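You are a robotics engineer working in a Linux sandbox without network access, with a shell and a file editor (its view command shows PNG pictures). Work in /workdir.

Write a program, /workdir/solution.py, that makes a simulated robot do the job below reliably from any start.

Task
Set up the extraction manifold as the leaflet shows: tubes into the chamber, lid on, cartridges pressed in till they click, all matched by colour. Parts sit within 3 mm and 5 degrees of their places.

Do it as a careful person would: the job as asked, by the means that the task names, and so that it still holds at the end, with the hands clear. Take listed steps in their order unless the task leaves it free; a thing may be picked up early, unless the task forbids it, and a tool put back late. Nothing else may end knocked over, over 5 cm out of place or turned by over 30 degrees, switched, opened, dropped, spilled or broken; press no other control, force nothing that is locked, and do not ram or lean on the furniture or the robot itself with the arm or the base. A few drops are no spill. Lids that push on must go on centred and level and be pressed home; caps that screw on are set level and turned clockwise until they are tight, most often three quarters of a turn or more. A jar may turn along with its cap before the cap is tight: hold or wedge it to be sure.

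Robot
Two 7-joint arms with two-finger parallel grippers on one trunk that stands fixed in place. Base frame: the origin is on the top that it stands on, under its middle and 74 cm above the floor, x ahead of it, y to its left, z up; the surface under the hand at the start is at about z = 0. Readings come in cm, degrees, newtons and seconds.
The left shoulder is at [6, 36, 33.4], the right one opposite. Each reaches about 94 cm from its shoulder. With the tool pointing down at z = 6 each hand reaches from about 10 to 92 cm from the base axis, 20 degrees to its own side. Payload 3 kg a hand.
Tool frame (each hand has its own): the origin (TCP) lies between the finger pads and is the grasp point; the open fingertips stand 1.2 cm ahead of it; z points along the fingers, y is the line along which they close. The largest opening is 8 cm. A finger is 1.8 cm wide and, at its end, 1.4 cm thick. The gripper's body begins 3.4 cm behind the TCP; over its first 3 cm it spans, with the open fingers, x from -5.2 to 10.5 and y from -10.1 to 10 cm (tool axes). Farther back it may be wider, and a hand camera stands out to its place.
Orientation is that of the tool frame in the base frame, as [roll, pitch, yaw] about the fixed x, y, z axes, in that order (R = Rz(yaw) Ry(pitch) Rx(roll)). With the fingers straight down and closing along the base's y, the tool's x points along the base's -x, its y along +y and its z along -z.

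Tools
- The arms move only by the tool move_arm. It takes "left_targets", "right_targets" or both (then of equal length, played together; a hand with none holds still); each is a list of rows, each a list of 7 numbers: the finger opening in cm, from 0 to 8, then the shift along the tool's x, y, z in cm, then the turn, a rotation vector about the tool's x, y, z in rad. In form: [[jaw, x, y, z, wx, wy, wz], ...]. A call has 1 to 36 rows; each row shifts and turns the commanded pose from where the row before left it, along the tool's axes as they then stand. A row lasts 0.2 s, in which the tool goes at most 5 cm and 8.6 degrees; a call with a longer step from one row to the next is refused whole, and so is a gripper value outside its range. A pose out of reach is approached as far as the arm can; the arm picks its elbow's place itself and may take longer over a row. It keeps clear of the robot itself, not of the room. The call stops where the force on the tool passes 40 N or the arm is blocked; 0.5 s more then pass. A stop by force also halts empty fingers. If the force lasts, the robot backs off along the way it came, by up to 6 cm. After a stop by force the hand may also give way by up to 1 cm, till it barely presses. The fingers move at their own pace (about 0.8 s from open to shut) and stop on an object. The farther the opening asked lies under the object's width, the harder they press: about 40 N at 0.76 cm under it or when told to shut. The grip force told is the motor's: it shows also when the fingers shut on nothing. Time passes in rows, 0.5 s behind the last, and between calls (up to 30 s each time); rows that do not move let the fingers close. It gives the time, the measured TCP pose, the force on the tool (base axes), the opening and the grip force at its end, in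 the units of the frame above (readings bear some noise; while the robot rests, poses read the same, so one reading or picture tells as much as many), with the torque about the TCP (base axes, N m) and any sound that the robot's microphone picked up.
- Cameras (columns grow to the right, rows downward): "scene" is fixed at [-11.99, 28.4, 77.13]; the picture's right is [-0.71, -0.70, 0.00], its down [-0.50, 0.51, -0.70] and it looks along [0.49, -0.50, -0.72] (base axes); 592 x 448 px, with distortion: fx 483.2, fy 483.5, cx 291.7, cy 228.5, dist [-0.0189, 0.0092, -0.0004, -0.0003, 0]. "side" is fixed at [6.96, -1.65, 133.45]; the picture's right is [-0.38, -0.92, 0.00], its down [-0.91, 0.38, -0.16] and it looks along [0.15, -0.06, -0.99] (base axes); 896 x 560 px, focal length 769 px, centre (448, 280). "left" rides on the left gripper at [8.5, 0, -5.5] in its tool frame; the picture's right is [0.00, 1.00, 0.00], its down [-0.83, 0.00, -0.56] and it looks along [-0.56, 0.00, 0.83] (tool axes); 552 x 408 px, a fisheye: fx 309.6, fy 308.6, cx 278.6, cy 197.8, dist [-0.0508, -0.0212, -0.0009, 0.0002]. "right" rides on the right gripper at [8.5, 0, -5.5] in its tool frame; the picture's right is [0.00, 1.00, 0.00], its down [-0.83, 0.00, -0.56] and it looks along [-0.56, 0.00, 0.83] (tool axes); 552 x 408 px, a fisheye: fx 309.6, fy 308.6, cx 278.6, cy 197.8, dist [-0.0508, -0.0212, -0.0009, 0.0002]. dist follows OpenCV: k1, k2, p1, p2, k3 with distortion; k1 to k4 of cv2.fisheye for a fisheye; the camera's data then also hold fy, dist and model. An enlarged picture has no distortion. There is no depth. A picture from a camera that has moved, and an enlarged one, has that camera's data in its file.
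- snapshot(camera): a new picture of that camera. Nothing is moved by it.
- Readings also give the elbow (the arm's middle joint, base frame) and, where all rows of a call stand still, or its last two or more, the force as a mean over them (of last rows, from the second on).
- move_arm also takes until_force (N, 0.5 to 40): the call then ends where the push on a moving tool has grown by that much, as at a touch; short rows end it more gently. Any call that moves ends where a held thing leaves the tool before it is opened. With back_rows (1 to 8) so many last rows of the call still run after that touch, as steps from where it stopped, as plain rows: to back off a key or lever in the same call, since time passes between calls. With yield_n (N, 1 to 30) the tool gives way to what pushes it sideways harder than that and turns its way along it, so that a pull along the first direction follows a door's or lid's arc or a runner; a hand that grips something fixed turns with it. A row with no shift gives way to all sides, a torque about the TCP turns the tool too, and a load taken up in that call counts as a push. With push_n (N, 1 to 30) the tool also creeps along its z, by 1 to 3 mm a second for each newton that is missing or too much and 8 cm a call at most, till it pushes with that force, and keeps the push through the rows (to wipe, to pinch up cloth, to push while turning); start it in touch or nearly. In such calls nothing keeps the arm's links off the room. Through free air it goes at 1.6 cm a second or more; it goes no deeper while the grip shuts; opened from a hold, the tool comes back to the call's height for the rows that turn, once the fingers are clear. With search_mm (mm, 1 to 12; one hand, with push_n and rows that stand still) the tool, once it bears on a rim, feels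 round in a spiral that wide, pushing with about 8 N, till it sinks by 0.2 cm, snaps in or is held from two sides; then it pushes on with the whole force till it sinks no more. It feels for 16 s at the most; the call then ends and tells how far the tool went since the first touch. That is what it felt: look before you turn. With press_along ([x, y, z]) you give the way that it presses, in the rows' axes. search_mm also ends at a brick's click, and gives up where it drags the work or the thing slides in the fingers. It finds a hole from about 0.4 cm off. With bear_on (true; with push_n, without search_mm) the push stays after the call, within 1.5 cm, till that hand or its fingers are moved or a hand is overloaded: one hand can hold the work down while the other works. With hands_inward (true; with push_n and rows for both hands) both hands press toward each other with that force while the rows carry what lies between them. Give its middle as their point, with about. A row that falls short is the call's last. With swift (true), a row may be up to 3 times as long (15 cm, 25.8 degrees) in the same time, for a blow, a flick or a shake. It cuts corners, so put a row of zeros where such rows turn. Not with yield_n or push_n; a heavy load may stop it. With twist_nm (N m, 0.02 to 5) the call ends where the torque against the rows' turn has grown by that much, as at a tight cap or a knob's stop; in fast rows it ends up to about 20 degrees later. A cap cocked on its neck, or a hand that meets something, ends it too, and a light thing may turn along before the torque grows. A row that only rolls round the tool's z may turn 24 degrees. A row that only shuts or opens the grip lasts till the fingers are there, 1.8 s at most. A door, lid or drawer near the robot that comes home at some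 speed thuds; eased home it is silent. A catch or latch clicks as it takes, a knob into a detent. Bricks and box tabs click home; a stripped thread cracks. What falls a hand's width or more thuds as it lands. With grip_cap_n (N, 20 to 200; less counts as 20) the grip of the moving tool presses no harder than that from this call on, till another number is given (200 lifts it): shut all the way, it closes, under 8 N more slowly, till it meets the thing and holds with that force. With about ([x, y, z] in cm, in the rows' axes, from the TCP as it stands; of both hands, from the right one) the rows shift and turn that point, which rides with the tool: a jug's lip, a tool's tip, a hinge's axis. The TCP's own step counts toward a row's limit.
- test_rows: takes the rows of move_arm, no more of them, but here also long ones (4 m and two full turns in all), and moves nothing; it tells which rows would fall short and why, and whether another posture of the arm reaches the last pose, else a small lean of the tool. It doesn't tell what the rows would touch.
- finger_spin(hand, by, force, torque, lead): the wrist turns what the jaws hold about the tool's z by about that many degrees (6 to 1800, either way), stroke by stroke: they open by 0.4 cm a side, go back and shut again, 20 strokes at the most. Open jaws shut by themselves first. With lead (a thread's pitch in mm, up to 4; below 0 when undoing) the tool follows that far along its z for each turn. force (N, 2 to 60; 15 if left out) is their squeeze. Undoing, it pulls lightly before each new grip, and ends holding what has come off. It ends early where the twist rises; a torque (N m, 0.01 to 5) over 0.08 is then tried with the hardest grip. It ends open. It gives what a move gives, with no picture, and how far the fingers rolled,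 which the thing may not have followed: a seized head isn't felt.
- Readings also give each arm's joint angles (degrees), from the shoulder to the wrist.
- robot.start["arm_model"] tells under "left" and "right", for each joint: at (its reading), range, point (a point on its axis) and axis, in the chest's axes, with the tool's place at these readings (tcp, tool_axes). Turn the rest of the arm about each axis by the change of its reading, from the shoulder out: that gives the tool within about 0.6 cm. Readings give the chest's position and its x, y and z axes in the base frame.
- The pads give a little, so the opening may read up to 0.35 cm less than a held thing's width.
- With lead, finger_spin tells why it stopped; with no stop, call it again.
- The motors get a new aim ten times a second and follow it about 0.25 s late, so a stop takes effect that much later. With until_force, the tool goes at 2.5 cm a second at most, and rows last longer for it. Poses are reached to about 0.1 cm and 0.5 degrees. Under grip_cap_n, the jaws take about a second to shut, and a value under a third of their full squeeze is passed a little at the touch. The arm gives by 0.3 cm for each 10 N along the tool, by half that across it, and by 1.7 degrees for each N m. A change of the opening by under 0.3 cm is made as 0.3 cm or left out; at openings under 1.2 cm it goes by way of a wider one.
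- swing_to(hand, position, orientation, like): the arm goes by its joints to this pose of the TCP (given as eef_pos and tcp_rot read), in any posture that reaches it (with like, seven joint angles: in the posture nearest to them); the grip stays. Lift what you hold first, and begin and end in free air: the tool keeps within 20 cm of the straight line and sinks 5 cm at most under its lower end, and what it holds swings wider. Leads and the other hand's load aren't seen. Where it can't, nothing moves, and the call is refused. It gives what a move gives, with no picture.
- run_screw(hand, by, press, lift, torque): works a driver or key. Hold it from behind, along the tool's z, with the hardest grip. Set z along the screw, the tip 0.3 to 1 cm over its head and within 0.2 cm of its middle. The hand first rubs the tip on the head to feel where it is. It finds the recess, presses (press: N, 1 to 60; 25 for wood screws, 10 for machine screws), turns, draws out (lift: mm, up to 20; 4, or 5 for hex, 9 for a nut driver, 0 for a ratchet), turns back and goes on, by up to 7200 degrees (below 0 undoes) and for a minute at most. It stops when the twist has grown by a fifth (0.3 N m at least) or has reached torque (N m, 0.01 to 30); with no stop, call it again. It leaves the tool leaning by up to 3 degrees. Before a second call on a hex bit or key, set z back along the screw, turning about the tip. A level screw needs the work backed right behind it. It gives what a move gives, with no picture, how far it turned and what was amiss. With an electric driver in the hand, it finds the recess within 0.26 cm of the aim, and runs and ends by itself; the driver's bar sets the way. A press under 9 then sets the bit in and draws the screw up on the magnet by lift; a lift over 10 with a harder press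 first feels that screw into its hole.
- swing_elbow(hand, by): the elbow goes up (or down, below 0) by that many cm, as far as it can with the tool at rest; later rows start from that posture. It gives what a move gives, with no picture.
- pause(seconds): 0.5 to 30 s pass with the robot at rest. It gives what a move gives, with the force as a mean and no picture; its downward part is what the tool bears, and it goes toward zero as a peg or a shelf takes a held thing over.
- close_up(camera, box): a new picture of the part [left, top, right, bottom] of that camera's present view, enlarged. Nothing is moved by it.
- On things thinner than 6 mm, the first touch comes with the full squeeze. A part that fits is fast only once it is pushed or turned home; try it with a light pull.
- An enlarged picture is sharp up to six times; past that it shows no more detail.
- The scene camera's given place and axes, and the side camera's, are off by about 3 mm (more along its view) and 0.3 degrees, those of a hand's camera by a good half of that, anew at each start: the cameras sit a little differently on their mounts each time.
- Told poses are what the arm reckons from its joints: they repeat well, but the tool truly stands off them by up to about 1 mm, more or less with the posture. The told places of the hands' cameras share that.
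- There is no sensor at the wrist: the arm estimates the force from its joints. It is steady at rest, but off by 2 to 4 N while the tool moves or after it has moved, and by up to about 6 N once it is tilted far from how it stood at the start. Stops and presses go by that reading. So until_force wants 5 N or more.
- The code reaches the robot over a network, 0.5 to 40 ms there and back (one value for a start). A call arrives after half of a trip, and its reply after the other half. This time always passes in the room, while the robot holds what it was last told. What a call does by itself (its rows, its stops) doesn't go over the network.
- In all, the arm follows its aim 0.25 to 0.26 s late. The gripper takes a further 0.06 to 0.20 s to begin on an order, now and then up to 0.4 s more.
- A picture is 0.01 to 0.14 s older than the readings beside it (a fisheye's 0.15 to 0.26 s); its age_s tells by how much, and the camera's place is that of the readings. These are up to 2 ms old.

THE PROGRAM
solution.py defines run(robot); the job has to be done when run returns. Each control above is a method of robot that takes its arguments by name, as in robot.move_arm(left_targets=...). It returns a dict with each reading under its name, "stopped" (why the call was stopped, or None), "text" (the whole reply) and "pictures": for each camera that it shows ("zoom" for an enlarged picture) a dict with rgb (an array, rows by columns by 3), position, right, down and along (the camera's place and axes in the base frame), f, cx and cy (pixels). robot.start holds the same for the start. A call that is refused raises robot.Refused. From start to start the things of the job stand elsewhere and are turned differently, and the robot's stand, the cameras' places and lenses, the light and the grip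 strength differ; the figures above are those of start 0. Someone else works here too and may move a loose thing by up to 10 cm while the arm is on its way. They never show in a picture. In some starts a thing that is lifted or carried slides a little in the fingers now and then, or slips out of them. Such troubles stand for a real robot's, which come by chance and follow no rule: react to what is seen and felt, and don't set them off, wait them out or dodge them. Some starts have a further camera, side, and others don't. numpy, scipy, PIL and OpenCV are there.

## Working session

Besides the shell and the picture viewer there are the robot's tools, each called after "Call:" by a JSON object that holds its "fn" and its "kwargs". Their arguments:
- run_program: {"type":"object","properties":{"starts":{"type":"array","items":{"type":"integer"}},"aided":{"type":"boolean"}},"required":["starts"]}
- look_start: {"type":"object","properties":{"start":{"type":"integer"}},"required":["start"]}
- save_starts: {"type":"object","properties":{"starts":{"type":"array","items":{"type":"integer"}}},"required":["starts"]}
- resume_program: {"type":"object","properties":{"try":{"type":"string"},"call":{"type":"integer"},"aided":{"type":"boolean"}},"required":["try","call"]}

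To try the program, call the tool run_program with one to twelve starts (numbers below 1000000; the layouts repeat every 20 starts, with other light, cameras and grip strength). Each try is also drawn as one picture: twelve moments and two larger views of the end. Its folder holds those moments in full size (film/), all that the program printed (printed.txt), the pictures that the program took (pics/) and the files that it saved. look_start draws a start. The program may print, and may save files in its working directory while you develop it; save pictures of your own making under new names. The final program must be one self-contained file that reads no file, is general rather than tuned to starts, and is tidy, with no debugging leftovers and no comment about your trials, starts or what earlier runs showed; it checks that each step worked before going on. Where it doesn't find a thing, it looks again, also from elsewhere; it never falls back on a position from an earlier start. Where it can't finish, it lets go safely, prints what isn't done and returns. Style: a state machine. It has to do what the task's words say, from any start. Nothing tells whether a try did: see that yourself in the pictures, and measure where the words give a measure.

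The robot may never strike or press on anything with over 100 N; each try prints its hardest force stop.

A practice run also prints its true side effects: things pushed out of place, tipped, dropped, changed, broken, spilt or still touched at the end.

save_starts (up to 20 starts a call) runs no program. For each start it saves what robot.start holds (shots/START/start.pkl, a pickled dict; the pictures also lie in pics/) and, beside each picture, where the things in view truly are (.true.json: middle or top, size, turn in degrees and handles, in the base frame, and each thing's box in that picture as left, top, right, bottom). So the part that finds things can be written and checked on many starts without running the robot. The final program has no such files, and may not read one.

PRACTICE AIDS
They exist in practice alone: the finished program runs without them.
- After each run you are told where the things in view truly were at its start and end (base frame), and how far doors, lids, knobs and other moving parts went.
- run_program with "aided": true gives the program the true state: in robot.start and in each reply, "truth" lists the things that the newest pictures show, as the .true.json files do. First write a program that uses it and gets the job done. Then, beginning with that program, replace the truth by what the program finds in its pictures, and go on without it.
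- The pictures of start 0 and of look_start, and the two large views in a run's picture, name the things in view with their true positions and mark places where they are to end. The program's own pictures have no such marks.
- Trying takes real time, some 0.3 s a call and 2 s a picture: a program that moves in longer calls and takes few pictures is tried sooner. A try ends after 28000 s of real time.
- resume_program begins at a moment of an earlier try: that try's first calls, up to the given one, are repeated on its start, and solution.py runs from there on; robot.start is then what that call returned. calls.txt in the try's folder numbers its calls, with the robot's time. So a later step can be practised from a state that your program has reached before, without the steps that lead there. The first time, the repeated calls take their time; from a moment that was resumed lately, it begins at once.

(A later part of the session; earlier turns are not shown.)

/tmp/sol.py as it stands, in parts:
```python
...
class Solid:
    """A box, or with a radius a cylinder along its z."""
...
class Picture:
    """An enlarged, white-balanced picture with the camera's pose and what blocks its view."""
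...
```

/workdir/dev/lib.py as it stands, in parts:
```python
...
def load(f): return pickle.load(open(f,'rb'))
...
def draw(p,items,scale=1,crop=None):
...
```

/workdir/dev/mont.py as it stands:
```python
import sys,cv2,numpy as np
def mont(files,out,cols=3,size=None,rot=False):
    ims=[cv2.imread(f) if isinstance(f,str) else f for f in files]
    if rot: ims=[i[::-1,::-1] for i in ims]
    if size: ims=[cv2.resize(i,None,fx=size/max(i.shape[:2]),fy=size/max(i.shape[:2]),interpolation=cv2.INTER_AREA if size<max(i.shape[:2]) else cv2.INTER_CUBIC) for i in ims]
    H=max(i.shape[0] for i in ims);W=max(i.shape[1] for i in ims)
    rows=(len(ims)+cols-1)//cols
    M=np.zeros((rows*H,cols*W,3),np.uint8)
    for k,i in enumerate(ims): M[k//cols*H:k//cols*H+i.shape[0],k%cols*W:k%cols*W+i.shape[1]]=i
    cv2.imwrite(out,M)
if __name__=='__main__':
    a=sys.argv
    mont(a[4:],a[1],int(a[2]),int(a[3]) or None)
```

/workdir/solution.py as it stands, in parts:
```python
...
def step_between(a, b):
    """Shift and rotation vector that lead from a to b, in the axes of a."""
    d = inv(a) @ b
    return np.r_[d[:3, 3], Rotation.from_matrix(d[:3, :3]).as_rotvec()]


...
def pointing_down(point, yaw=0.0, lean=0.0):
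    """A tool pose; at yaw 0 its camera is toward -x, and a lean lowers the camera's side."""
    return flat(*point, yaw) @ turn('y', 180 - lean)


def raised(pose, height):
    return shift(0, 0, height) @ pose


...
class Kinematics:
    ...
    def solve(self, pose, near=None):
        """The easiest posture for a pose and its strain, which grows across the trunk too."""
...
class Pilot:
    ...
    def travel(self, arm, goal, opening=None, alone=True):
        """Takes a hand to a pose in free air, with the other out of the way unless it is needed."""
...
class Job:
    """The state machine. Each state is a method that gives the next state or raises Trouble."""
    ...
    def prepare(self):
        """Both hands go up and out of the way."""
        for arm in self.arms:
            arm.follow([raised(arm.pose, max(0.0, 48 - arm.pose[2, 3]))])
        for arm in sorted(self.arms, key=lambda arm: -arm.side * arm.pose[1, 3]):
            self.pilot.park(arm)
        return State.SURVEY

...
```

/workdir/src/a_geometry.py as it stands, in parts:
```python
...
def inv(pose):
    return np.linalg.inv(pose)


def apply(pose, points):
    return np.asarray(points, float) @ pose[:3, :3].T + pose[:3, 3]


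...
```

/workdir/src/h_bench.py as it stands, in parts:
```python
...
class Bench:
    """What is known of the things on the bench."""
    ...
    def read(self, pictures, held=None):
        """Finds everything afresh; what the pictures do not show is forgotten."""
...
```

```bash
cd /workdir && export OMP_NUM_THREADS=1 OPENBLAS_NUM_THREADS=1 && cat >> dev/lib.py <<'E'
def rundir(a): return sorted(glob.glob(f'/workdir/runs/{a}*'))[0]
def rpic(d,n):
    x=load(f'{d}/p{n}.pkl');data=dict(x['data'],rgb=cv2.imdecode(x['jpg'],1))
    p=Picture(data,x['pose'],x['gains'],[Solid(*s) for s in x['blockers']]);p.truth=data['truth'];return p
def thing_of(name):
    return {t.name:t for t in Bench().things}[name]
E
cat > dev/show.py <<'E'
# python3 dev/show.py out.png cols size 015_start1:55 ...   (fit numbers; suffix c = crop, r = raw)
exec(open('/workdir/dev/lib.py').read())
ims=[];size=int(sys.argv[3])
for a in sys.argv[4:]:
    r,ns=a.split(':');d=rundir(r);F=load(d+'/fits.pkl')
    for n in ns.split(','):
        if n[0]=='p': im=np.clip(rpic(d,int(n[1:])).rgb[:,:,::-1],0,255).astype(np.uint8);ims.append(im);continue
        f=F[int(n.rstrip('cr'))]
        for k in f['pics']:
            p=rpic(d,k);p.blockers+=[Solid(*s) for s in f['solids']]
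            ims.append(draw(p,[] if 'r' in n else [(thing_of(f['name']),f['result'][0])],1,size if 'c' in n else None))
cols=int(sys.argv[2]);out=np.zeros((-(-len(ims)//cols)*size,cols*size,3),np.uint8)
for i,im in enumerate(ims):
    s=size/max(im.shape[:2]);im=cv2.resize(im,None,fx=s,fy=s,interpolation=cv2.INTER_AREA)
    out[i//cols*size:,i%cols*size:][:im.shape[0],:im.shape[1]]=im[:size,:size]
cv2.imwrite(sys.argv[1],out)
E
grep -n "fit5[3-9] \|fit6[0-3] " runs/015_start8/log.txt | cut -c1-170; python3 dev/show.py /tmp/a.png 2 640 015_start1:55 015_start8:55,62 015_start0:38
```

```text
257:  fit53 chamber p[198] share 0.40 hits 88 moved 0.08/0.1 [33.90 3.28 -0.00|z -0.001 -0.000 1.00|yaw 162.3] ERR [ 0.03  0.01 -0.  ] tilt 0.0/0
259:  fit54 blue tube p[201] share 0.63 hits 32 moved 0.02/0.5 [28.22 5.15 13.10|z 0.007 -0.004 1.00|yaw -18.0] ERR [-0.1   0.06  0.05] tilt 0.4/0
260:  fit55 chamber p[201] share 0.25 hits 57 moved 0.02/0.1 [33.89 3.28 0.02|z -0.002 0.000 1.00|yaw 162.4] ERR [0.01 0.01 0.01] tilt 0.1/0
289:  fit56 blue tube p[218] share 0.77 hits 39 moved 0.01/0.4 [28.05 5.13 19.12|z -0.005 0.004 1.00|yaw -17.7] ERR [-0.13  0.02  0.07] tilt 0.3/0
290:  fit57 chamber p[218] share 0.42 hits 93 moved 0.14/0.1 [33.88 3.28 -0.00|z -0.001 -0.000 1.00|yaw 162.4] ERR [ 0.01  0.01 -0.  ] tilt 0.0/0
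292:  fit58 blue tube p[221] share 0.64 hits 33 moved 0.03/0.3 [28.18 5.09 13.17|z 0.001 -0.006 1.00|yaw -17.8] ERR [-0.12  0.01  0.12] tilt 0.4/0
293:  fit59 chamber p[221] share 0.26 hits 59 moved 0.04/0.1 [33.86 3.28 0.03|z -0.002 0.000 1.00|yaw 162.4] ERR [-0.01  0.01  0.03] tilt 0.1/0
322:  fit60 blue tube p[239] share 0.51 hits 27 moved 0.22/2.9 [27.83 5.18 19.21|z 0.053 -0.012 1.00|yaw -17.4] ERR [-0.47  0.13  0.87] tilt 3.1/1
323:  fit61 chamber p[239] share 0.39 hits 86 moved 0.14/0.1 [33.87 3.29 0.01|z -0.001 -0.000 1.00|yaw 162.3] ERR [-0.    0.02  0.01] tilt 0.0/0
325:  fit62 blue tube p[242] share 0.42 hits 22 moved 0.05/0.4 [28.11 5.10 13.20|z -0.011 0.003 1.00|yaw -18.0] ERR [-0.45  0.19  0.85] tilt 0.6/3
326:  fit63 blue tube p[242] share 0.64 hits 38 moved 0.50/4.4 [27.93 5.15 12.75|z -0.078 0.021 1.00|yaw -18.0] ERR [-0.38  0.17  0.41] tilt 4.6/3
```

View /tmp/a.png

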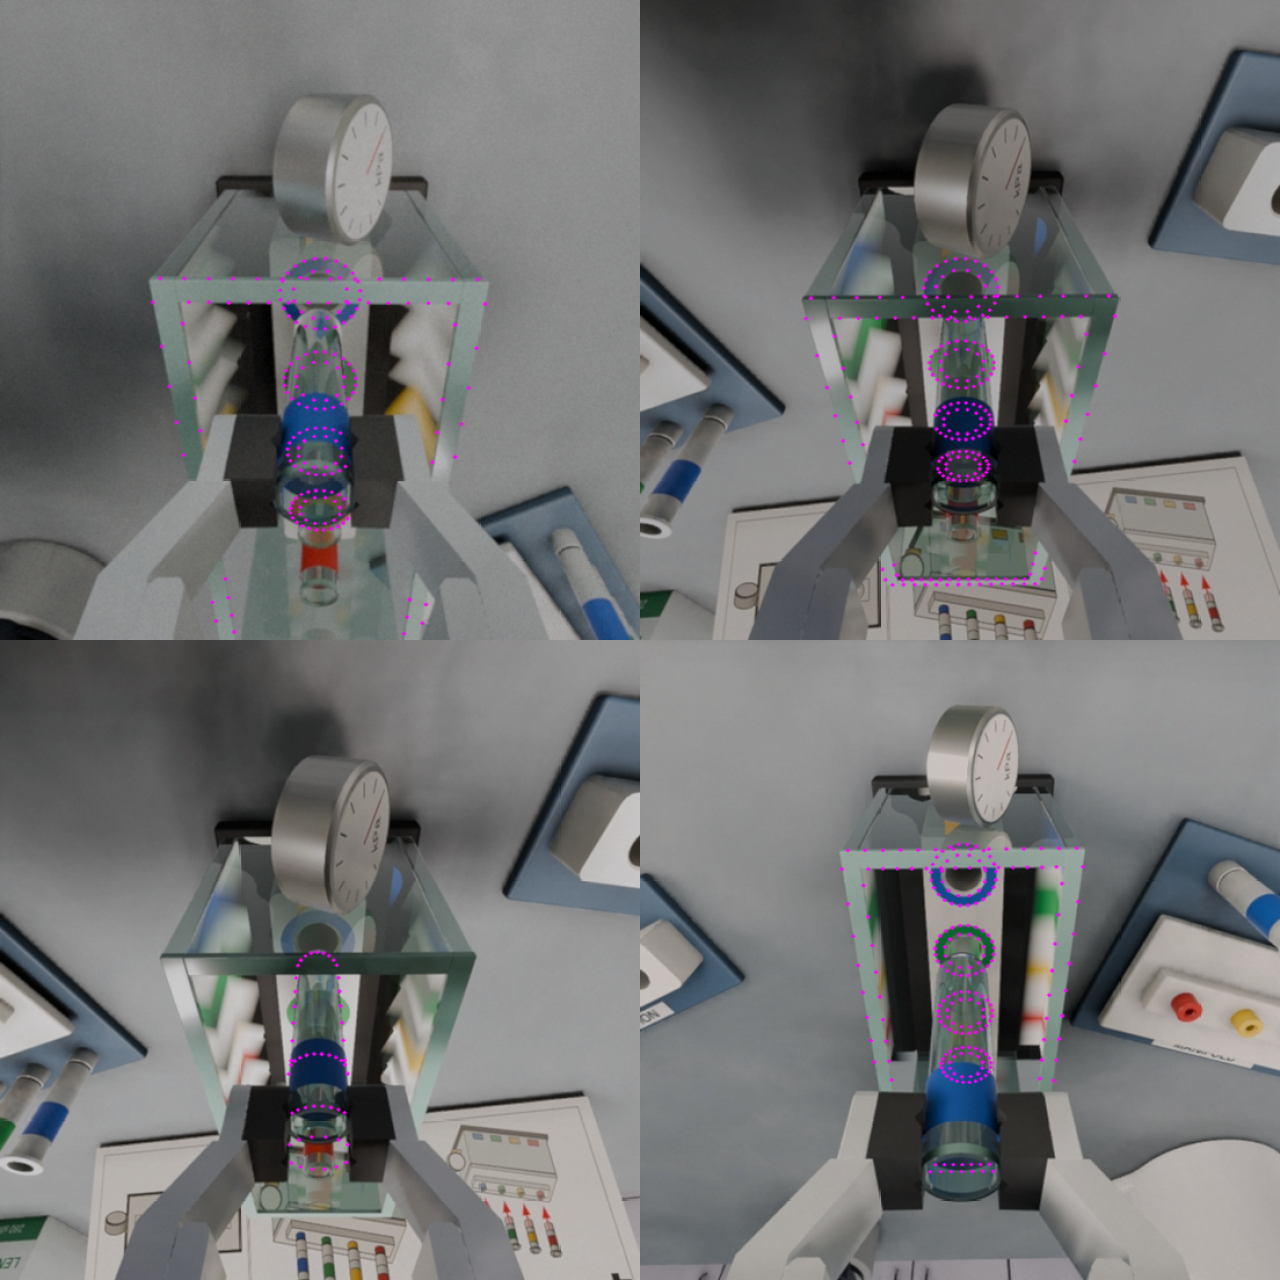

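```bash
cd /workdir && export OMP_NUM_THREADS=1 OPENBLAS_NUM_THREADS=1 && cat > dev/t_hand.py <<'E'
exec(open('/workdir/dev/lib.py').read())
TN={Tube:('collection tube',-3.75),Cartridge:('extraction cartridge',-3.65)}
def cases(*runs):
    for d in sorted(sum([glob.glob(f'/workdir/runs/{a}*') for a in runs],[])):
        for i,f in enumerate(load(d+'/fits.pkl')):
            if f['state']=='align' and f['name'].split()[-1] in('tube','cartridge'):
                th=thing_of(f['name']);p=rpic(d,f['pics'][0]);nm,z=TN[type(th)]
                tool=min(f['tool'].values(),key=lambda T:np.linalg.norm(T[:3,3]-f['guess'][:3,3]))
                c=apply(f['result'][0],(0,0,z));tr=min([x for x in p.truth if x['name']==nm],key=lambda x:np.linalg.norm(c-x['centre']))
                yield d,i,f,th,p,tool,z,tr
if __name__=='__main__':
    last=None
    for d,i,f,th,p,tool,z,tr in cases(*sys.argv[1:]):
        t=apply(inv(tool),tr['centre']);g=apply(inv(tool)@f['guess'],(0,0,z));e=apply(inv(tool)@f['result'][0],(0,0,z))
        if last is None or last[0]!=(d,f['name']) or np.linalg.norm(last[1]-t)>0.1:
            print(d[-10:],i,f['name'][:9],'true',t.round(2),'guess-t',(g-t).round(2),'fit-t',(e-t).round(2),'sh %.2f'%f['result'][1],'tilt',tr['tilt'])
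        last=(d,f['name']),t
E
python3 dev/t_hand.py 014 015
```

```text
014_start0 5 yellow tu true [0.02 0.01 3.41] guess-t [ 0.01 -0.01 -0.07] fit-t [-0.08 -0.04 -0.02] sh 0.84 tilt 1
014_start0 7 yellow tu true [-0.08  0.03  3.35] guess-t [ 0.02 -0.03  0.04] fit-t [ 0.07 -0.05  0.  ] sh 0.89 tilt 1
014_start0 16 green tub true [-0.65 -0.01  3.31] guess-t [ 0.08  0.01 -0.02] fit-t [ 0.14  0.02 -0.06] sh 0.72 tilt 1
014_start0 25 blue tube true [-0.03  0.06  3.34] guess-t [ 0.07 -0.06  0.06] fit-t [ 0.16 -0.04 -0.1 ] sh 0.78 tilt 0
014_start0 34 red tube true [-0.13 -0.01  3.4 ] guess-t [ 0.12  0.01 -0.06] fit-t [ 0.2   0.02 -0.12] sh 0.81 tilt 0
015_start0 5 yellow tu true [-0.05  0.03  3.38] guess-t [ 0.03 -0.03  0.01] fit-t [ 0.07 -0.03 -0.12] sh 0.89 tilt 1
015_start0 7 yellow tu true [-0.16  0.01  3.36] guess-t [ 0.17 -0.01 -0.1 ] fit-t [ 0.24 -0.03 -0.13] sh 0.86 tilt 1
015_start0 9 yellow tu true [-0.07 -0.03  3.4 ] guess-t [ 0.16  0.03 -0.18] fit-t [ 0.24  0.05 -0.17] sh 0.87 tilt 2
015_start0 19 yellow tu true [ 0.13 -0.05  3.56] guess-t [ 0.1   0.05 -0.32] fit-t [ 0.22  0.05 -0.2 ] sh 0.88 tilt 2
015_start0 28 green tub true [-0.58  0.05  3.34] guess-t [ 0.01 -0.05 -0.08] fit-t [ 0.07 -0.05 -0.11] sh 0.73 tilt 0
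015_start0 37 blue tube true [-0.12 -0.    3.4 ] guess-t [ 0.12  0.   -0.04] fit-t [ 0.18 -0.01 -0.1 ] sh 0.81 tilt 0
015_start0 46 red tube true [-0.1  -0.06  3.31] guess-t [ 0.11  0.06 -0.02] fit-t [ 0.16  0.06 -0.06] sh 0.89 tilt 1
015_start0 48 red tube true [ 0.01 -0.02  3.42] guess-t [ 0.04  0.02 -0.17] fit-t [ 0.07  0.02 -0.19] sh 0.91 tilt 0
015_start1 5 green tub true [-0.66 -0.11  3.28] guess-t [-0.    0.11 -0.02] fit-t [ 0.01  0.1  -0.07] sh 0.66 tilt 1
015_start1 9 green tub true [-0.76 -0.04  3.27] guess-t [ 0.2   0.04 -0.07] fit-t [ 0.2   0.05 -0.08] sh 0.82 tilt 1
015_start1 16 yellow tu true [-1.14 -0.11  2.96] guess-t [-0.1   0.11  0.12] fit-t [ 0.03  0.1  -0.03] sh 0.68 tilt 1
015_start1 18 yellow tu true [-1.22 -0.03  2.96] guess-t [ 0.11  0.03 -0.03] fit-t [ 0.16  0.03 -0.08] sh 0.79 tilt 1
015_start1 33 red tube true [-0.01 -0.11  3.36] guess-t [ 0.04  0.11 -0.  ] fit-t [ 0.06  0.12 -0.07] sh 0.83 tilt 1
015_start1 46 blue tube true [-0.63  0.02  3.25] guess-t [ 0.07 -0.02  0.06] fit-t [ 0.29 -0.03 -0.08] sh 0.77 tilt 0
015_start1 77 blue cart true [-0.42 -0.1   2.1 ] guess-t [-0.04  0.1   0.07] fit-t [-0.1   0.09  0.07] sh 0.66 tilt 2
015_start1 79 blue cart true [-0.32 -0.05  2.15] guess-t [-0.19  0.05  0.02] fit-t [-0.19  0.05  0.02] sh 0.77 tilt 1
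015_start1 81 blue cart true [-0.44  0.01  2.18] guess-t [-0.07 -0.01 -0.01] fit-t [-0.07 -0.02 -0.01] sh 0.81 tilt 1
015_start1 88 green car true [-0.35  0.05  2.15] guess-t [ 0.02 -0.05  0.03] fit-t [-0.1  -0.05  0.03] sh 0.77 tilt 0
015_start1 90 green car true [-0.43  0.05  2.23] guess-t [-0.02 -0.05 -0.05] fit-t [-0.01 -0.04 -0.05] sh 0.77 tilt 1
015_start1 97 yellow ca true [0.44 0.02 2.48] guess-t [-0.1  -0.02 -0.29] fit-t [ 0.06 -0.01 -0.22] sh 0.69 tilt 0
015_start1 99 yellow ca true [0.35 0.04 2.4 ] guess-t [ 0.15 -0.04 -0.13] fit-t [ 0.18 -0.03 -0.11] sh 0.72 tilt 1
015_start1 109 red cartr true [-0.52 -0.04  2.29] guess-t [ 0.12  0.04 -0.04] fit-t [-0.06  0.03 -0.  ] sh 0.83 tilt 0
015_start8 5 yellow tu true [-0.06 -0.01  3.32] guess-t [ 0.06  0.01 -0.01] fit-t [-0.01  0.01  0.06] sh 0.83 tilt 1
015_start8 7 yellow tu true [-0.09 -0.01  3.22] guess-t [0.02 0.01 0.16] fit-t [ 0.13 -0.01  0.04] sh 0.90 tilt 1
015_start8 16 green tub true [-1.22 -0.09  3.21] guess-t [ 0.11  0.09 -0.03] fit-t [ 0.17  0.08 -0.08] sh 0.66 tilt 0
015_start8 25 red tube true [-0.03 -0.03  3.32] guess-t [ 0.07  0.03 -0.  ] fit-t [ 0.08  0.04 -0.05] sh 0.80 tilt 1
015_start8 29 red tube true [ 0.02 -0.04  3.32] guess-t [ 0.08  0.04 -0.08] fit-t [ 0.07  0.   -0.08] sh 0.84 tilt 0
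015_start8 40 blue tube true [-0.06  0.07  3.37] guess-t [ 0.02 -0.07  0.  ] fit-t [ 0.08 -0.05 -0.09] sh 0.73 tilt 0
015_start8 44 blue tube true [-0.1  -0.02  3.45] guess-t [ 0.25  0.02 -0.19] fit-t [ 0.17  0.04 -0.07] sh 0.84 tilt 2
015_start8 48 blue tube true [0.06 0.04 3.48] guess-t [ 0.03 -0.04 -0.12] fit-t [ 0.13 -0.02 -0.12] sh 0.80 tilt 2
015_start8 60 blue tube true [0.19 0.02 4.15] guess-t [ 0.07 -0.02 -0.77] fit-t [ 0.45 -0.02 -0.89] sh 0.51 tilt 1
015_start8 65 blue tube true [0.18 0.   4.3 ] guess-t [ 0.36 -0.   -0.56] fit-t [ 0.41 -0.   -0.44] sh 0.69 tilt 3
015_start8 67 blue tube true [0.25 0.06 4.2 ] guess-t [ 0.34 -0.06 -0.35] fit-t [ 0.13 -0.05 -0.09] sh 0.70 tilt 2
015_start8 69 blue tube true [0.2  0.05 4.35] guess-t [ 0.18 -0.05 -0.23] fit-t [ 0.14 -0.05 -0.07] sh 0.80 tilt 1
015_start8 71 blue tube true [ 0.27 -0.01  4.42] guess-t [ 0.07  0.01 -0.15] fit-t [ 0.06  0.02 -0.11] sh 0.64 tilt 0
015_start8 73 blue tube true [ 0.2  -0.02  4.56] guess-t [ 0.13  0.02 -0.25] fit-t [ 0.17  0.04 -0.1 ] sh 0.85 tilt 0
015_start8 90 green car true [0.42 0.03 2.13] guess-t [-0.03 -0.03  0.09] fit-t [-0.11 -0.02  0.06] sh 0.61 tilt 0
```

```bash
cd /workdir && L=runs/015_start1/log.txt; sed -n '394,403p;456,460p;466,472p;524,536p' $L | cut -c1-210; echo; L=runs/015_start8/log.txt; sed -n '487,492p;505,517p' $L | cut -c1-200
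```

```text
  fit81 blue cartridge p[307] share 0.81 hits 61 moved 0.00/0.1 [30.86 12.81 20.35|z -0.004 0.002 1.00|yaw 14.2] ERR [ 0.07  0.   -0.  ] tilt 0.2/1
  fit82 lid p[307] share 0.89 hits 107 moved 0.02/0.1 [27.84 7.64 8.98|z -0.001 -0.000 1.00|yaw 59.4] ERR [ 0.04  0.04 -0.02] tilt 0.0/0
== INSERT blue cartridge #307 real 586
  height 1.32
   #308 t516 l  n24 {'until_force': 6} [30.77 12.77 18.43] F [0.4, -0.4, 0.8] w 1.44  stopped in row 10 (left hand): the force on the tool changed by as much as was asked; the commanded pose now l 
  height 0.83
   #309 t520 l  n3 {'push_n': 20, 'search_mm': 3.5, 'press_along': [-0.17020949916603262, 0.0017198603572034894, 0.9854063976218138]} [30.58 12.71 17.39] F [-0.1, 0.6, 1.5] w 1.44  stopped in row 3 (left hand):
  height -0.22
  height -0.22
   #310 t524 l  n19 {'until_force': 27} [30.69 12.69 17.37] F [-1.1, 0.4, 1.5] w 1.44  stopped in row 15 (left hand): the force on the tool changed by as much as was asked; the commanded pose now l 
   #352 t596 r  n14  [ 38.98 -23.8   24.3 ] F [0.1, 1.4, 0.6] w 7.95 q[-48,-56,67,151,45,75,119]  
   #355 t599 r  n3  [ 34.45 -19.11  24.39] F [1.1, 1.3, -0.5] w 7.95   
  POSTURE want [  28.  -28.    9.  158.    3.   59. -191.] got [-43. -74.  69. 152.  56.  90. 119.] [32.05 -16.67 24.38|z -0.119 -0.116 -0.99|yaw 45.0] off 3.4/0
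   #356 t600 r  n3  [ 34.47 -19.1   31.03] F [-0.4, 0.4, 0.5] w 7.95   
   #357 t608 r swing_to n0 {'hand': 'right', 'position': [32.046946290918896, -16.671075864186985, 34.38323414958145], 'orientation': [-179.84261677879374, 9.558357008160167, 45.02673081307548], 'like': [28.274
   #362 t617 r  n24 {'until_force': 9} [ 35.22 -20.32  10.42] F [1.0, 0.7, 2.0] w 3.21   
  fit95 yellow cartridge p[364] share 0.86 hits 82 moved 0.08/0.6 [34.91 -20.62 8.35|z 0.009 0.011 1.00|yaw -0.0] ERR [0.08 0.04 0.01] tilt 0.8/0
  fit96 yellow cartridge p[354, 360, 364] share 0.87 hits 246 moved 0.06/0.5 [34.87 -20.65 8.33|z 0.004 0.003 1.00|yaw 0.0] ERR [ 0.05  0.03 -0.02] tilt 0.3/0
   #365 t620 r  n8 {'until_force': 9} [ 34.9  -20.6    6.91] F [0.9, 0.7, 2.0] w 3.21   
   #366 t621 r  n1  [ 34.93 -20.68   6.9 ] F [0.4, 1.3, 1.4] w 1.55  stopped in row 1 (right hand): the force on the tool passed its limit at 40 N (the readings are from after the 
   #367 t622 r  n5  [ 34.91 -20.69   9.93] F [0.5, 1.5, -0.1] w 1.55   
   #368 t625 r  n12  [ 34.83 -20.75  26.88] F [0.4, 0.1, 1.0] w 1.55 q[30,-30,0,156,-3,63,-194]  
  fit112 lid p[408] share 0.97 hits 31 moved 0.04/0.0 [27.72 7.48 9.01|z -0.000 0.000 1.00|yaw 59.6] ERR [ 0.02 -0.12  0.01] tilt 0.0/0
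== INSERT red cartridge #408 real 766
  height 1.41
   #409 t700 r  n25 {'until_force': 6} [24.64  2.2  18.54] F [0.6, 1.5, 3.1] w 1.5  stopped in row 11 (right hand): the force on the tool changed by as much as was asked; the commanded pose now  
  height 0.78
   #410 t717 r  n3 {'push_n': 20, 'search_mm': 3.5, 'press_along': [-0.18738131458572463, -0.0034288223819122217, 0.982281266298609]} [24.83  2.1  17.95] F [-4.6, -0.8, 11.7] w 1.44   
  height 0.19
  height 0.19
   #411 t723 r  n25 {'until_force': 27} [24.9   2.38 17.09] F [-6.0, 1.1, 35.6] w 1.44   snap
   #412 t724 r  n1  [24.87  2.36 17.06] F [-0.3, 2.0, 0.7] w 2.84   
   #413 t726 r  n8 {'until_force': 9} [24.81  1.98 19.41] F [1.2, 2.1, -0.8] w 2.84   
!! TROUBLE insert the right hand fell short
== RECOVER red cartridge #413 real 817

   #350 t635 r  n30  [ 38.66 -20.79  17.92] F [0.2, -1.6, 0.9] w 7.96 q[-51,-59,81,151,57,72,119]  
  POSTURE want [-55. -80.  82. 149.  69.  89. 111.] got [-51. -59.  81. 151.  57.  72. 119.] [38.70 -20.72 17.91|z -0.120 -0.125 -0.98|yaw 45.0] off 0.1/0
   #353 t636 r  n3  [ 38.35 -20.44  17.92] F [2.3, -1.7, 0.1] w 7.96   
  POSTURE want [ -68.   50.  104.  155.  -52.   67. -144.] got [-50. -60.  81. 151.  58.  73. 119.] [31.62 -13.65 17.88|z -0.120 -0.125 -0.98|yaw 45.0] off 9.6/0
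   #354 t637 r  n3  [ 38.34 -20.43  18.03] F [3.3, -0.8, -0.7] w 7.96   
   #355 t644 r swing_to n0 {'hand': 'right', 'position': [31.62463980586459, -13.653025139581388, 27.87878784673582], 'orientation': [179.82581893435395, 9.97868172056543, 44.970763070384], 'like': [-
== CHOOSE green cartridge #366 real 761
== ALIGN green cartridge #366 real 761
   #367 t661 r  n9  [32.15  4.03 21.78] F [0.8, -0.6, 0.2] w 1.56 q[-26,43,90,129,-44,71,-148]  
  fit90 green cartridge p[369] share 0.61 hits 32 moved 0.04/0.9 [32.14 3.98 23.21|z 0.007 0.019 1.00|yaw -123.0] ERR [-0.08 -0.09 -0.04] tilt 1.2/0
  fit91 lid p[369] share 0.98 hits 129 moved 0.07/0.1 [33.87 3.25 8.94|z 0.000 0.001 1.00|yaw 162.3] ERR [-0.03 -0.05 -0.06] tilt 0.0/0
   #370 t665 r  n23 {'until_force': 9} [32.05  3.85 21.68] F [0.8, 0.1, 0.0] w 1.56   
!! TROUBLE align the right hand fell short
== RECOVER green cartridge #370 real 769
   #371 t673 r  n36  [ 49.28 -30.52  29.39] F [2.8, -0.6, -2.8] w 1.56 q[-48,42,83,111,-49,124,-86]  
   #372 t680 r  n32  [ 41.34 -52.08  64.17] F [1.6, -1.8, -0.1] w 1.56 q[-132,45,144,102,-33,107,31]  
  POSTURE want [-25. -30.   0. 105.   0.  95.   0.] got [-132.   45.  144.  102.  -33.  107.   31.] [40.95 -52.29 63.95|z 0.157 -0.073 -0.98|yaw 155.0] off 0.5/1
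!! TROUBLE recover the right arm refused a move: it found no way there; nothing moved
== RECOVER green cartridge #372 real 783
```

```bash
cd /workdir && cat > dev/exp_reach.py <<'E'

import pickle, time
def run(robot):
    job = Job(robot); job.prepare(); arm = job.arms[0]
    def test(poses):
        rows, at = [], arm.pose
        for g in poses: rows.append([8.0, *step_between(at, g).tolist()]); at = g
        return robot.test_rows(right_targets=rows)
    job.pilot.travel(arm, pointing_down((36, -33, 20), 0))
    out = []
    t = time.time()
    r = test([pointing_down((28.7, -32.7, 15), -19), pointing_down((28.7, -32.7, 4.9), -19)])
    print({k: v for k, v in r.items() if k != 'pictures'}, time.time() - t)
    for x, y in ((28.7, -32.7), (25, -38), (23, -31), (22, -25), (20, -33)):
        for yaw in (0, -20, 20, 90, -90, 160):
            for lean in (0, -10, -20, 10, 20):
                g = pointing_down((x, y, 4.9), yaw, lean)
                r = test([raised(pointing_down((36, -33, 5), yaw / 2, lean), 15), raised(g, 12), raised(g, 6), g])
                q, s = arm.kinematics.solve(g)
                out.append((x, y, yaw, lean, q, s, r['text']))
    pickle.dump(out, open('out.pkl', 'wb'))
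    print(time.time() - t, r['clock'] if 'clock' in r else '')
E
cat src/*.py dev/exp_reach.py > solution.py && python3 -c "import solution" && echo ok
```

```text
ok
```

Call:
{"fn": "run_program", "kwargs": {"starts": [0], "aided": true}}

```text
start 0: the program ran to its end; ended at 22 s after 157 calls; force stops 0; side effects: none; picture: runs/016_start0/film.png
truly, at the start (base frame, cm): manifold chamber middle [34.9, -14.6, 4.8], turned -1.0 degrees; collection tube middle [27.5, 15.6, 4.6], turned -65.0 degrees; collection tube middle [29.4, 11.6, 4.6], turned -65.0 degrees; collection tube middle [31.2, 7.6, 4.6], turned -65.0 degrees; collection tube middle [33.1, 3.7, 4.6], turned -65.0 degrees; manifold lid middle [28.7, -32.7, 2.6], turned -109.0 degrees; extraction cartridge middle [37.2, -28.7, 4.7], turned -109.0 degrees; extraction cartridge middle [35.8, -32.8, 4.7], turned -109.0 degrees; extraction cartridge middle [34.4, -37.0, 4.7], turned -109.0 degrees; extraction cartridge middle [33.0, -41.1, 4.7], turned -109.0 degrees; manifold leaflet middle [58.9, -12.5, 13.3], turned -93.0 degrees; cartridge holder middle [30.2, -33.2, 1.0], turned -109.0 degrees; collection tube holder middle [30.3, 9.6, 1.7], turned -65.0 degrees
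truly, at the end (base frame, cm): manifold chamber middle [34.9, -14.6, 4.8], turned -1.0 degrees; collection tube middle [27.5, 15.6, 4.6], turned -65.0 degrees; collection tube middle [29.4, 11.6, 4.6], turned -65.0 degrees; collection tube middle [31.2, 7.6, 4.6], turned -65.0 degrees; collection tube middle [33.1, 3.7, 4.6], turned -65.0 degrees; manifold lid middle [28.7, -32.7, 2.6], turned -109.0 degrees; extraction cartridge middle [37.2, -28.7, 4.7], turned -109.0 degrees; extraction cartridge middle [35.8, -32.8, 4.7], turned -109.0 degrees; extraction cartridge middle [34.4, -37.0, 4.7], turned -109.0 degrees; extraction cartridge middle [33.0, -41.1, 4.7], turned -109.0 degrees; cartridge holder middle [30.2, -33.2, 1.0], turned -109.0 degrees; manifold leaflet middle [58.9, -12.5, 13.3], turned -93.0 degrees; lens wipe box middle [64.0, -61.0, 3.5], turned -97.0 degrees
{'stopped': None, 'text': "right hand would fall short: row 1, 2 (row 1: the arm would meet the robot's body; short by 4.1 cm and 8.0 degrees; another posture of the arm reaches the last pose)", 'right hand would fall short': "row 1, 2 (row 1: the arm would meet the robot's body; short by 4.1 cm and 8.0 degrees; another posture of the arm reaches the last pose)", 'truth': [{'name': 'manifold chamber', 'centre': [34.9, -14.6, 4.8], 'size': [22.3, 8.8, 9.6], 'yaw': -1.0, 'tilt': 0, 'foot_top_z': [0.0, 9.6]}, {'name': 'collection tube', 'centre': [27.5, 15.6, 4.6], 'size': [1.6, 1.6, 7.5], 'yaw': -65.0, 'tilt': 0, 'foot_top_z': [0.8, 8.3]}, {'name': 'collection tube', 'centre': [29.4, 11.6, 4.6], 'size': [1.6, 1.6, 7.5], 'yaw': -65.0, 'tilt': 0, 'foot_top_z': [0.8, 8.3]}, {'name': 'collection tube', 'centre': [31.2, 7.6, 4.6], 'size': [1.6, 1.6, 7.5], 'yaw': -65.0, 'tilt': 0, 'foot_top_z': [0.8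, 8.3]}, {'name': 'collection tube', 'centre': [33.1, 3.7, 4.6], 'size': [1.6, 1.6, 7.5], 'yaw': -65.0, 'tilt': 0, 'foot_top_z': [0.8, 8.3]}, {'name': 'manifold lid', 'centre': [28.7, -32.7, 2.6], 'size': [18.0, 8.0, 3.6], 'yaw': -109.0, 'tilt': 0, 'foot_top_z': [0.8, 4.4]}, {'name': 'extraction cartridge', 'centre': [37.2, -28.7, 4.7], 'size': [2.1, 2.1, 7.3], 'yaw': -109.0, 'tilt': 0, 'foot_top_z': [1.0, 8.3]}, {'name': 'extraction cartridge', 'centre': [35.8, -32.8, 4.7], 'size': [2.1, 2.1, 7.3], 'yaw': -109.0, 'tilt': 0, 'foot_top_z': [1.0, 8.3]}, {'name': 'extraction cartridge', 'centre': [34.4, -37.0, 4.7], 'size': [2.1, 2.1, 7.3], 'yaw': -109.0, 'tilt': 0, 'foot_top_z': [1.0, 8.3]}, {'name': 'extraction cartridge', 'centre': [33.0, -41.1, 4.7], 'size': [2.1, 2.1, 7.3], 'yaw': -109.0, 'tilt': 0, 'foot_top_z': [1.0, 8.3]}, {'name': 'cartridge holder', 'centre': [30.2, -33.2, 1.0], 'size': [20.0, 14.4, 1.9], 'yaw': -109.0, 'tilt': 0, 'foot_top_z': [0.0, 1.9]}, {'name': 'manifold leaflet', 'centre': [58.9, -12.5, 13.3], 'size': [42.0, 19.3, 26.5], 'yaw': -93.0, 'tilt': 0, 'foot_top_z': [0.0, 26.5]}, {'name': 'lens wipe box', 'centre': [64.0, -61.0, 3.5], 'size': [11.0, 11.0, 7.0], 'yaw': -97.0, 'tilt': 0, 'foot_top_z': [0.0, 7.0]}]} 0.09241151809692383
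22.654374837875366
```

```bash
cd /workdir && export OMP_NUM_THREADS=1 && cat > /tmp/a.py <<'E'
exec(open('/workdir/dev/lib.py').read())
import re
out=load('runs/016_start0/out.pkl')
print(set(re.sub(r'[\d.]+','N',o[-1]) for o in out))
last=None
for x,y,yaw,lean,q,s,t in out:
    if (x,y,yaw)!=last: print('\n',x,y,yaw,end=': ')
    last=(x,y,yaw)
    m=re.search(r'short: row ([\d, ]+)',t)
    code='ok' if not m else m[1].replace(', ','').strip()+('B' if 'body' in t else 'J' if 'joint' in t else 'I' if 'itself' in t else '?')+('+' if 'another posture' in t and 'no other' not in t else '')
    print(f"{lean}:{code}/{'-' if q is None else f'{s:.1f},{q[3]:.0f},{q[4]:.0f}'}",end='  ')
E
python3 /tmp/a.py
```

```text
{'right hand would fall short: row N, N, N (row N: joint N, N at its end (N is at the shoulder); short by N cm and N degrees; no clear posture reaches the last pose from here; it does with the tool turned by [N, N, N] degrees about the base axes)', "right hand would fall short: row N, N, N (row N: the arm would meet the robot's body; short by N cm and N degrees; no clear posture reaches the last pose from here)", 'right hand would fall short: row N, N, N, N (row N: joint N at its end (N is at the shoulder); short by N cm and N degrees; no clear posture reaches the last pose from here)', 'right hand would fall short: row N, N, N (row N: joint N at its end (N is at the shoulder); short by N cm and N degrees; another posture of the arm reaches the last pose)', 'right hand would fall short: row N, N, N, N (row N: joint N at its end (N is at the shoulder); short by N cm and N degrees; another posture of the arm reaches the last pose)', 'right hand would fall short: row N, N, N, N (row N: joint N at its end (N is at the shoulder); short by N cm and N degrees; no clear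 posture reaches the last pose from here; it does with the tool turned by [N, N, N] degrees about the base axes)', "right hand would fall short: row N, N, N, N (row N: the arm would meet the robot's body; short by N cm and N degrees; no clear posture reaches the last pose from here; it does with the tool turned by [N, N, N] degrees about the base axes)", "right hand would fall short: row N, N (row N: the arm would meet the robot's body; short by N cm and N degrees; no clear posture reaches the last pose from here; it does with the tool turned by [-N, N, N] degrees about the base axes)", 'right hand would fall short: row N, N, N (row N: joint N at its end (N is at the shoulder); short by N cm and N degrees; no clear posture reaches the last pose from here; it does with the tool turned by [N, N, N] degrees about the base axes)', "right hand would fall short: row N, N, N (row N: the arm would meet the robot's body; short by N cm and N degrees; no clear posture reaches the last pose from here; it does with the tool turned by [-N, -N, -N] degrees about the base axes)", "right hand would fall short: row N, N, N (row N: the arm would meet the robot's body; short by N cm and N degrees; no clear posture reaches the last pose from here; it does with the tool turned by [N, N, N] degrees about the base axes)", "right hand would fall short: row N, N, N, N (row N: the arm would meet the robot's body; short by N cm and N degrees; no clear posture reaches the last pose from here; it does with the tool turned by [-N, N, N] degrees about the base axes)", "right hand would fall short: row N, N (row N: the arm would meet the robot's body; short by N cm and N degrees; another posture of the arm reaches the last pose)", "right hand would fall short: row N, N, N (row N: the arm would meet the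 robot's body; short by N cm and N degrees; another posture of the arm reaches the last pose)", "right hand would fall short: row N, N, N, N (row N: the arm would meet the robot's body; short by N cm and N degrees; another posture of the arm reaches the last pose)", 'right hand would fall short: row N, N, N (row N: joint N at its end (N is at the shoulder); short by N cm and N degrees; no clear posture reaches the last pose from here; it does with the tool turned by [-N, N, -N] degrees about the base axes)', 'right hand would fall short: row N, N, N (row N: joint N at its end (N is at the shoulder); short by N cm and N degrees; no clear posture reaches the last pose from here)', 'right hand would fall short: row N, N, N, N (row N: joint N at its end (N is at the shoulder); short by N cm and N degrees; no clear posture reaches the last pose from here; it does with the tool turned by [-N, N, -N] degrees about the base axes)', 'right hand would fall short: row N, N (row N: joint N, N at its end (N is at the shoulder); short by N cm and N degrees; another posture of the arm reaches the last pose)', "right hand would fall short: row N, N, N (row N: the arm would meet the robot's body; short by N cm and N degrees; no clear posture reaches the last pose from here; it does with the tool turned by [-N, N, -N] degrees about the base axes)", 'every row is in reach', "right hand would fall short: row N, N, N, N (row N: the arm would meet the robot's body; short by N cm and N degrees; no clear posture reaches the last pose from here)", 'right hand would fall short: row N, N, N (row N: joint N, N at its end (N is at the shoulder); short by N cm and N degrees; no clear posture reaches the last pose from here; it does with the tool turned by [-N, N, N] degrees about the base axes)', "right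 hand would fall short: row N, N, N (row N: the arm would meet the robot's body; short by N cm and N degrees; no clear posture reaches the last pose from here; it does with the tool turned by [-N, N, N] degrees about the base axes)", "right hand would fall short: row N (row N: the arm would meet the robot's body; short by N cm and N degrees; another posture of the arm reaches the last pose)", 'right hand would fall short: row N, N, N (row N: joint N, N at its end (N is at the shoulder); short by N cm and N degrees; another posture of the arm reaches the last pose)', "right hand would fall short: row N, N, N (row N: the arm would meet the robot's body; short by N cm and N degrees; no clear posture reaches the last pose from here; it does with the tool turned by [N, N, -N] degrees about the base axes)"}

 28.7 -32.7 0: 0:234B+/2.1,157,144  -10:34B+/3.5,149,148  -20:ok/4.2,164,-84  10:234J+/3.2,164,148  20:1234J/-  
 28.7 -32.7 -20: 0:234B+/2.1,157,144  -10:34B+/2.9,150,-149  -20:ok/4.3,165,-82  10:234B+/2.7,163,-147  20:1234J/4.0,169,-146  
 28.7 -32.7 20: 0:234B+/2.1,157,144  -10:34B+/3.2,149,148  -20:ok/4.2,165,81  10:234B+/2.7,164,147  20:1234J+/-  
 28.7 -32.7 90: 0:234B+/2.1,157,-144  -10:234B+/1.5,158,132  -20:234B+/2.0,154,137  10:234B+/1.6,160,-131  20:1234B+/1.6,161,-122  
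 28.7 -32.7 -90: 0:234B+/2.1,157,144  -10:234B+/1.6,160,-131  -20:234B+/1.6,161,-122  10:234B+/1.5,158,132  20:234B+/2.0,154,137  
 28.7 -32.7 160: 0:234B+/2.1,157,144  -10:234B+/2.6,164,-143  -20:234B+/4.0,169,-146  10:34B+/2.9,150,-147  20:ok/4.3,165,-82  
 25 -38 0: 0:234B/2.7,164,147  -10:234B/2.6,156,147  -20:34B+/5.6,149,152  10:234J/5.7,170,151  20:1234J/-  
 25 -38 -20: 0:234B/2.7,164,147  -10:234B/2.8,156,147  -20:34B+/5.7,149,150  10:234B/6.0,170,150  20:1234J/-  
 25 -38 20: 0:234B/2.7,164,147  -10:234B+/2.3,157,147  -20:234B+/4.7,150,149  10:234B/4.3,170,148  20:1234J/-  
 25 -38 90: 0:234B/2.7,164,-147  -10:234B/3.1,167,129  -20:234B/2.5,163,137  10:234B/2.3,162,-144  20:1234B/1.9,161,-136  
 25 -38 -90: 0:234B/2.7,164,-147  -10:234B/2.3,162,-144  -20:234J/1.9,161,-136  10:234B/2.7,164,146  20:234B/2.5,163,139  
 25 -38 160: 0:234B+/2.7,164,-147  -10:234B+/5.1,170,-151  -20:234B/-  10:234B+/2.5,157,-147  20:34J+/5.3,149,-151  
 23 -31 0: 0:234B/3.2,166,147  -10:234B/2.8,159,148  -20:34B/5.1,152,150  10:234J/-  20:1234J/-  
 23 -31 -20: 0:234B/3.2,166,147  -10:234B/2.2,160,-148  -20:234B+/3.7,153,-150  10:234J/5.5,171,-151  20:1234J/-  
 23 -31 20: 0:234B/3.2,166,147  -10:234B/2.6,159,147  -20:234B/5.0,152,149  10:234B/-  20:1234J/-  
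 23 -31 90: 0:234B/3.2,166,-147  -10:234B/2.5,164,144  -20:234B/2.0,160,142  10:234B/3.8,167,-147  20:1234B/3.7,166,-147  
 23 -31 -90: 0:234B/3.2,166,147  -10:234B/3.8,167,-147  -20:234B/3.7,166,-147  10:234B/2.4,163,146  20:234B/2.0,160,142  
 23 -31 160: 0:234B+/3.2,166,147  -10:234B+/5.5,171,-151  -20:234B/-  10:234B+/2.2,160,-147  20:234B+/3.6,153,-148  
 22 -25 0: 0:234B+/2.6,163,147  -10:234J+/2.2,157,-148  -20:4B+/4.4,150,-149  10:234B/4.2,169,-145  20:1234J/-  
 22 -25 -20: 0:234B+/2.6,163,147  -10:234B+/1.9,159,-146  -20:234B+/3.0,153,-147  10:234B/4.0,167,148  20:1234J/4.8,168,147  
 22 -25 20: 0:234B/2.6,163,147  -10:234J/2.9,156,147  -20:ok/5.8,170,-86  10:234B/5.7,170,150  20:1234J/-  
 22 -25 90: 0:234B+/2.6,163,147  -10:234B+/1.9,159,145  -20:234J+/2.9,153,147  10:234B/3.9,166,-148  20:1234B/4.7,168,-148  
 22 -25 -90: 0:234B+/2.6,163,147  -10:234B/3.9,166,-148  -20:234B/4.7,168,-148  10:234B+/1.9,159,145  20:234B+/2.9,153,147  
 22 -25 160: 0:234B+/2.6,163,147  -10:234B+/4.5,167,-147  -20:234B/-  10:234B+/1.9,159,-146  20:234B+/3.0,153,-147  
 20 -33 0: 0:234B/5.4,171,153  -10:234B/3.6,165,148  -20:234B/3.9,158,149  10:234J/-  20:1234J/-  
 20 -33 -20: 0:234B/5.4,171,-153  -10:234B/3.5,165,-151  -20:234B/3.5,158,-152  10:234J/-  20:1234J/-  
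 20 -33 20: 0:234B/5.4,171,153  -10:234B/3.3,165,148  -20:234B/3.7,158,149  10:234J/-  20:1234J/-  
 20 -33 90: 0:234B/5.4,171,-153  -10:234B/4.2,169,147  -20:234B/2.9,165,146  10:234B/-  20:1234B/4.8,170,-148  
 20 -33 -90: 0:234B/5.4,171,-153  -10:234B/-  -20:234B/4.8,170,-148  10:234B/4.2,169,147  20:234B/2.9,165,146  
 20 -33 160: 0:234B/5.4,171,-153  -10:234B/-  -20:234B/-  10:234B/3.1,165,-148  20:234B+/3.0,159,-148  
```

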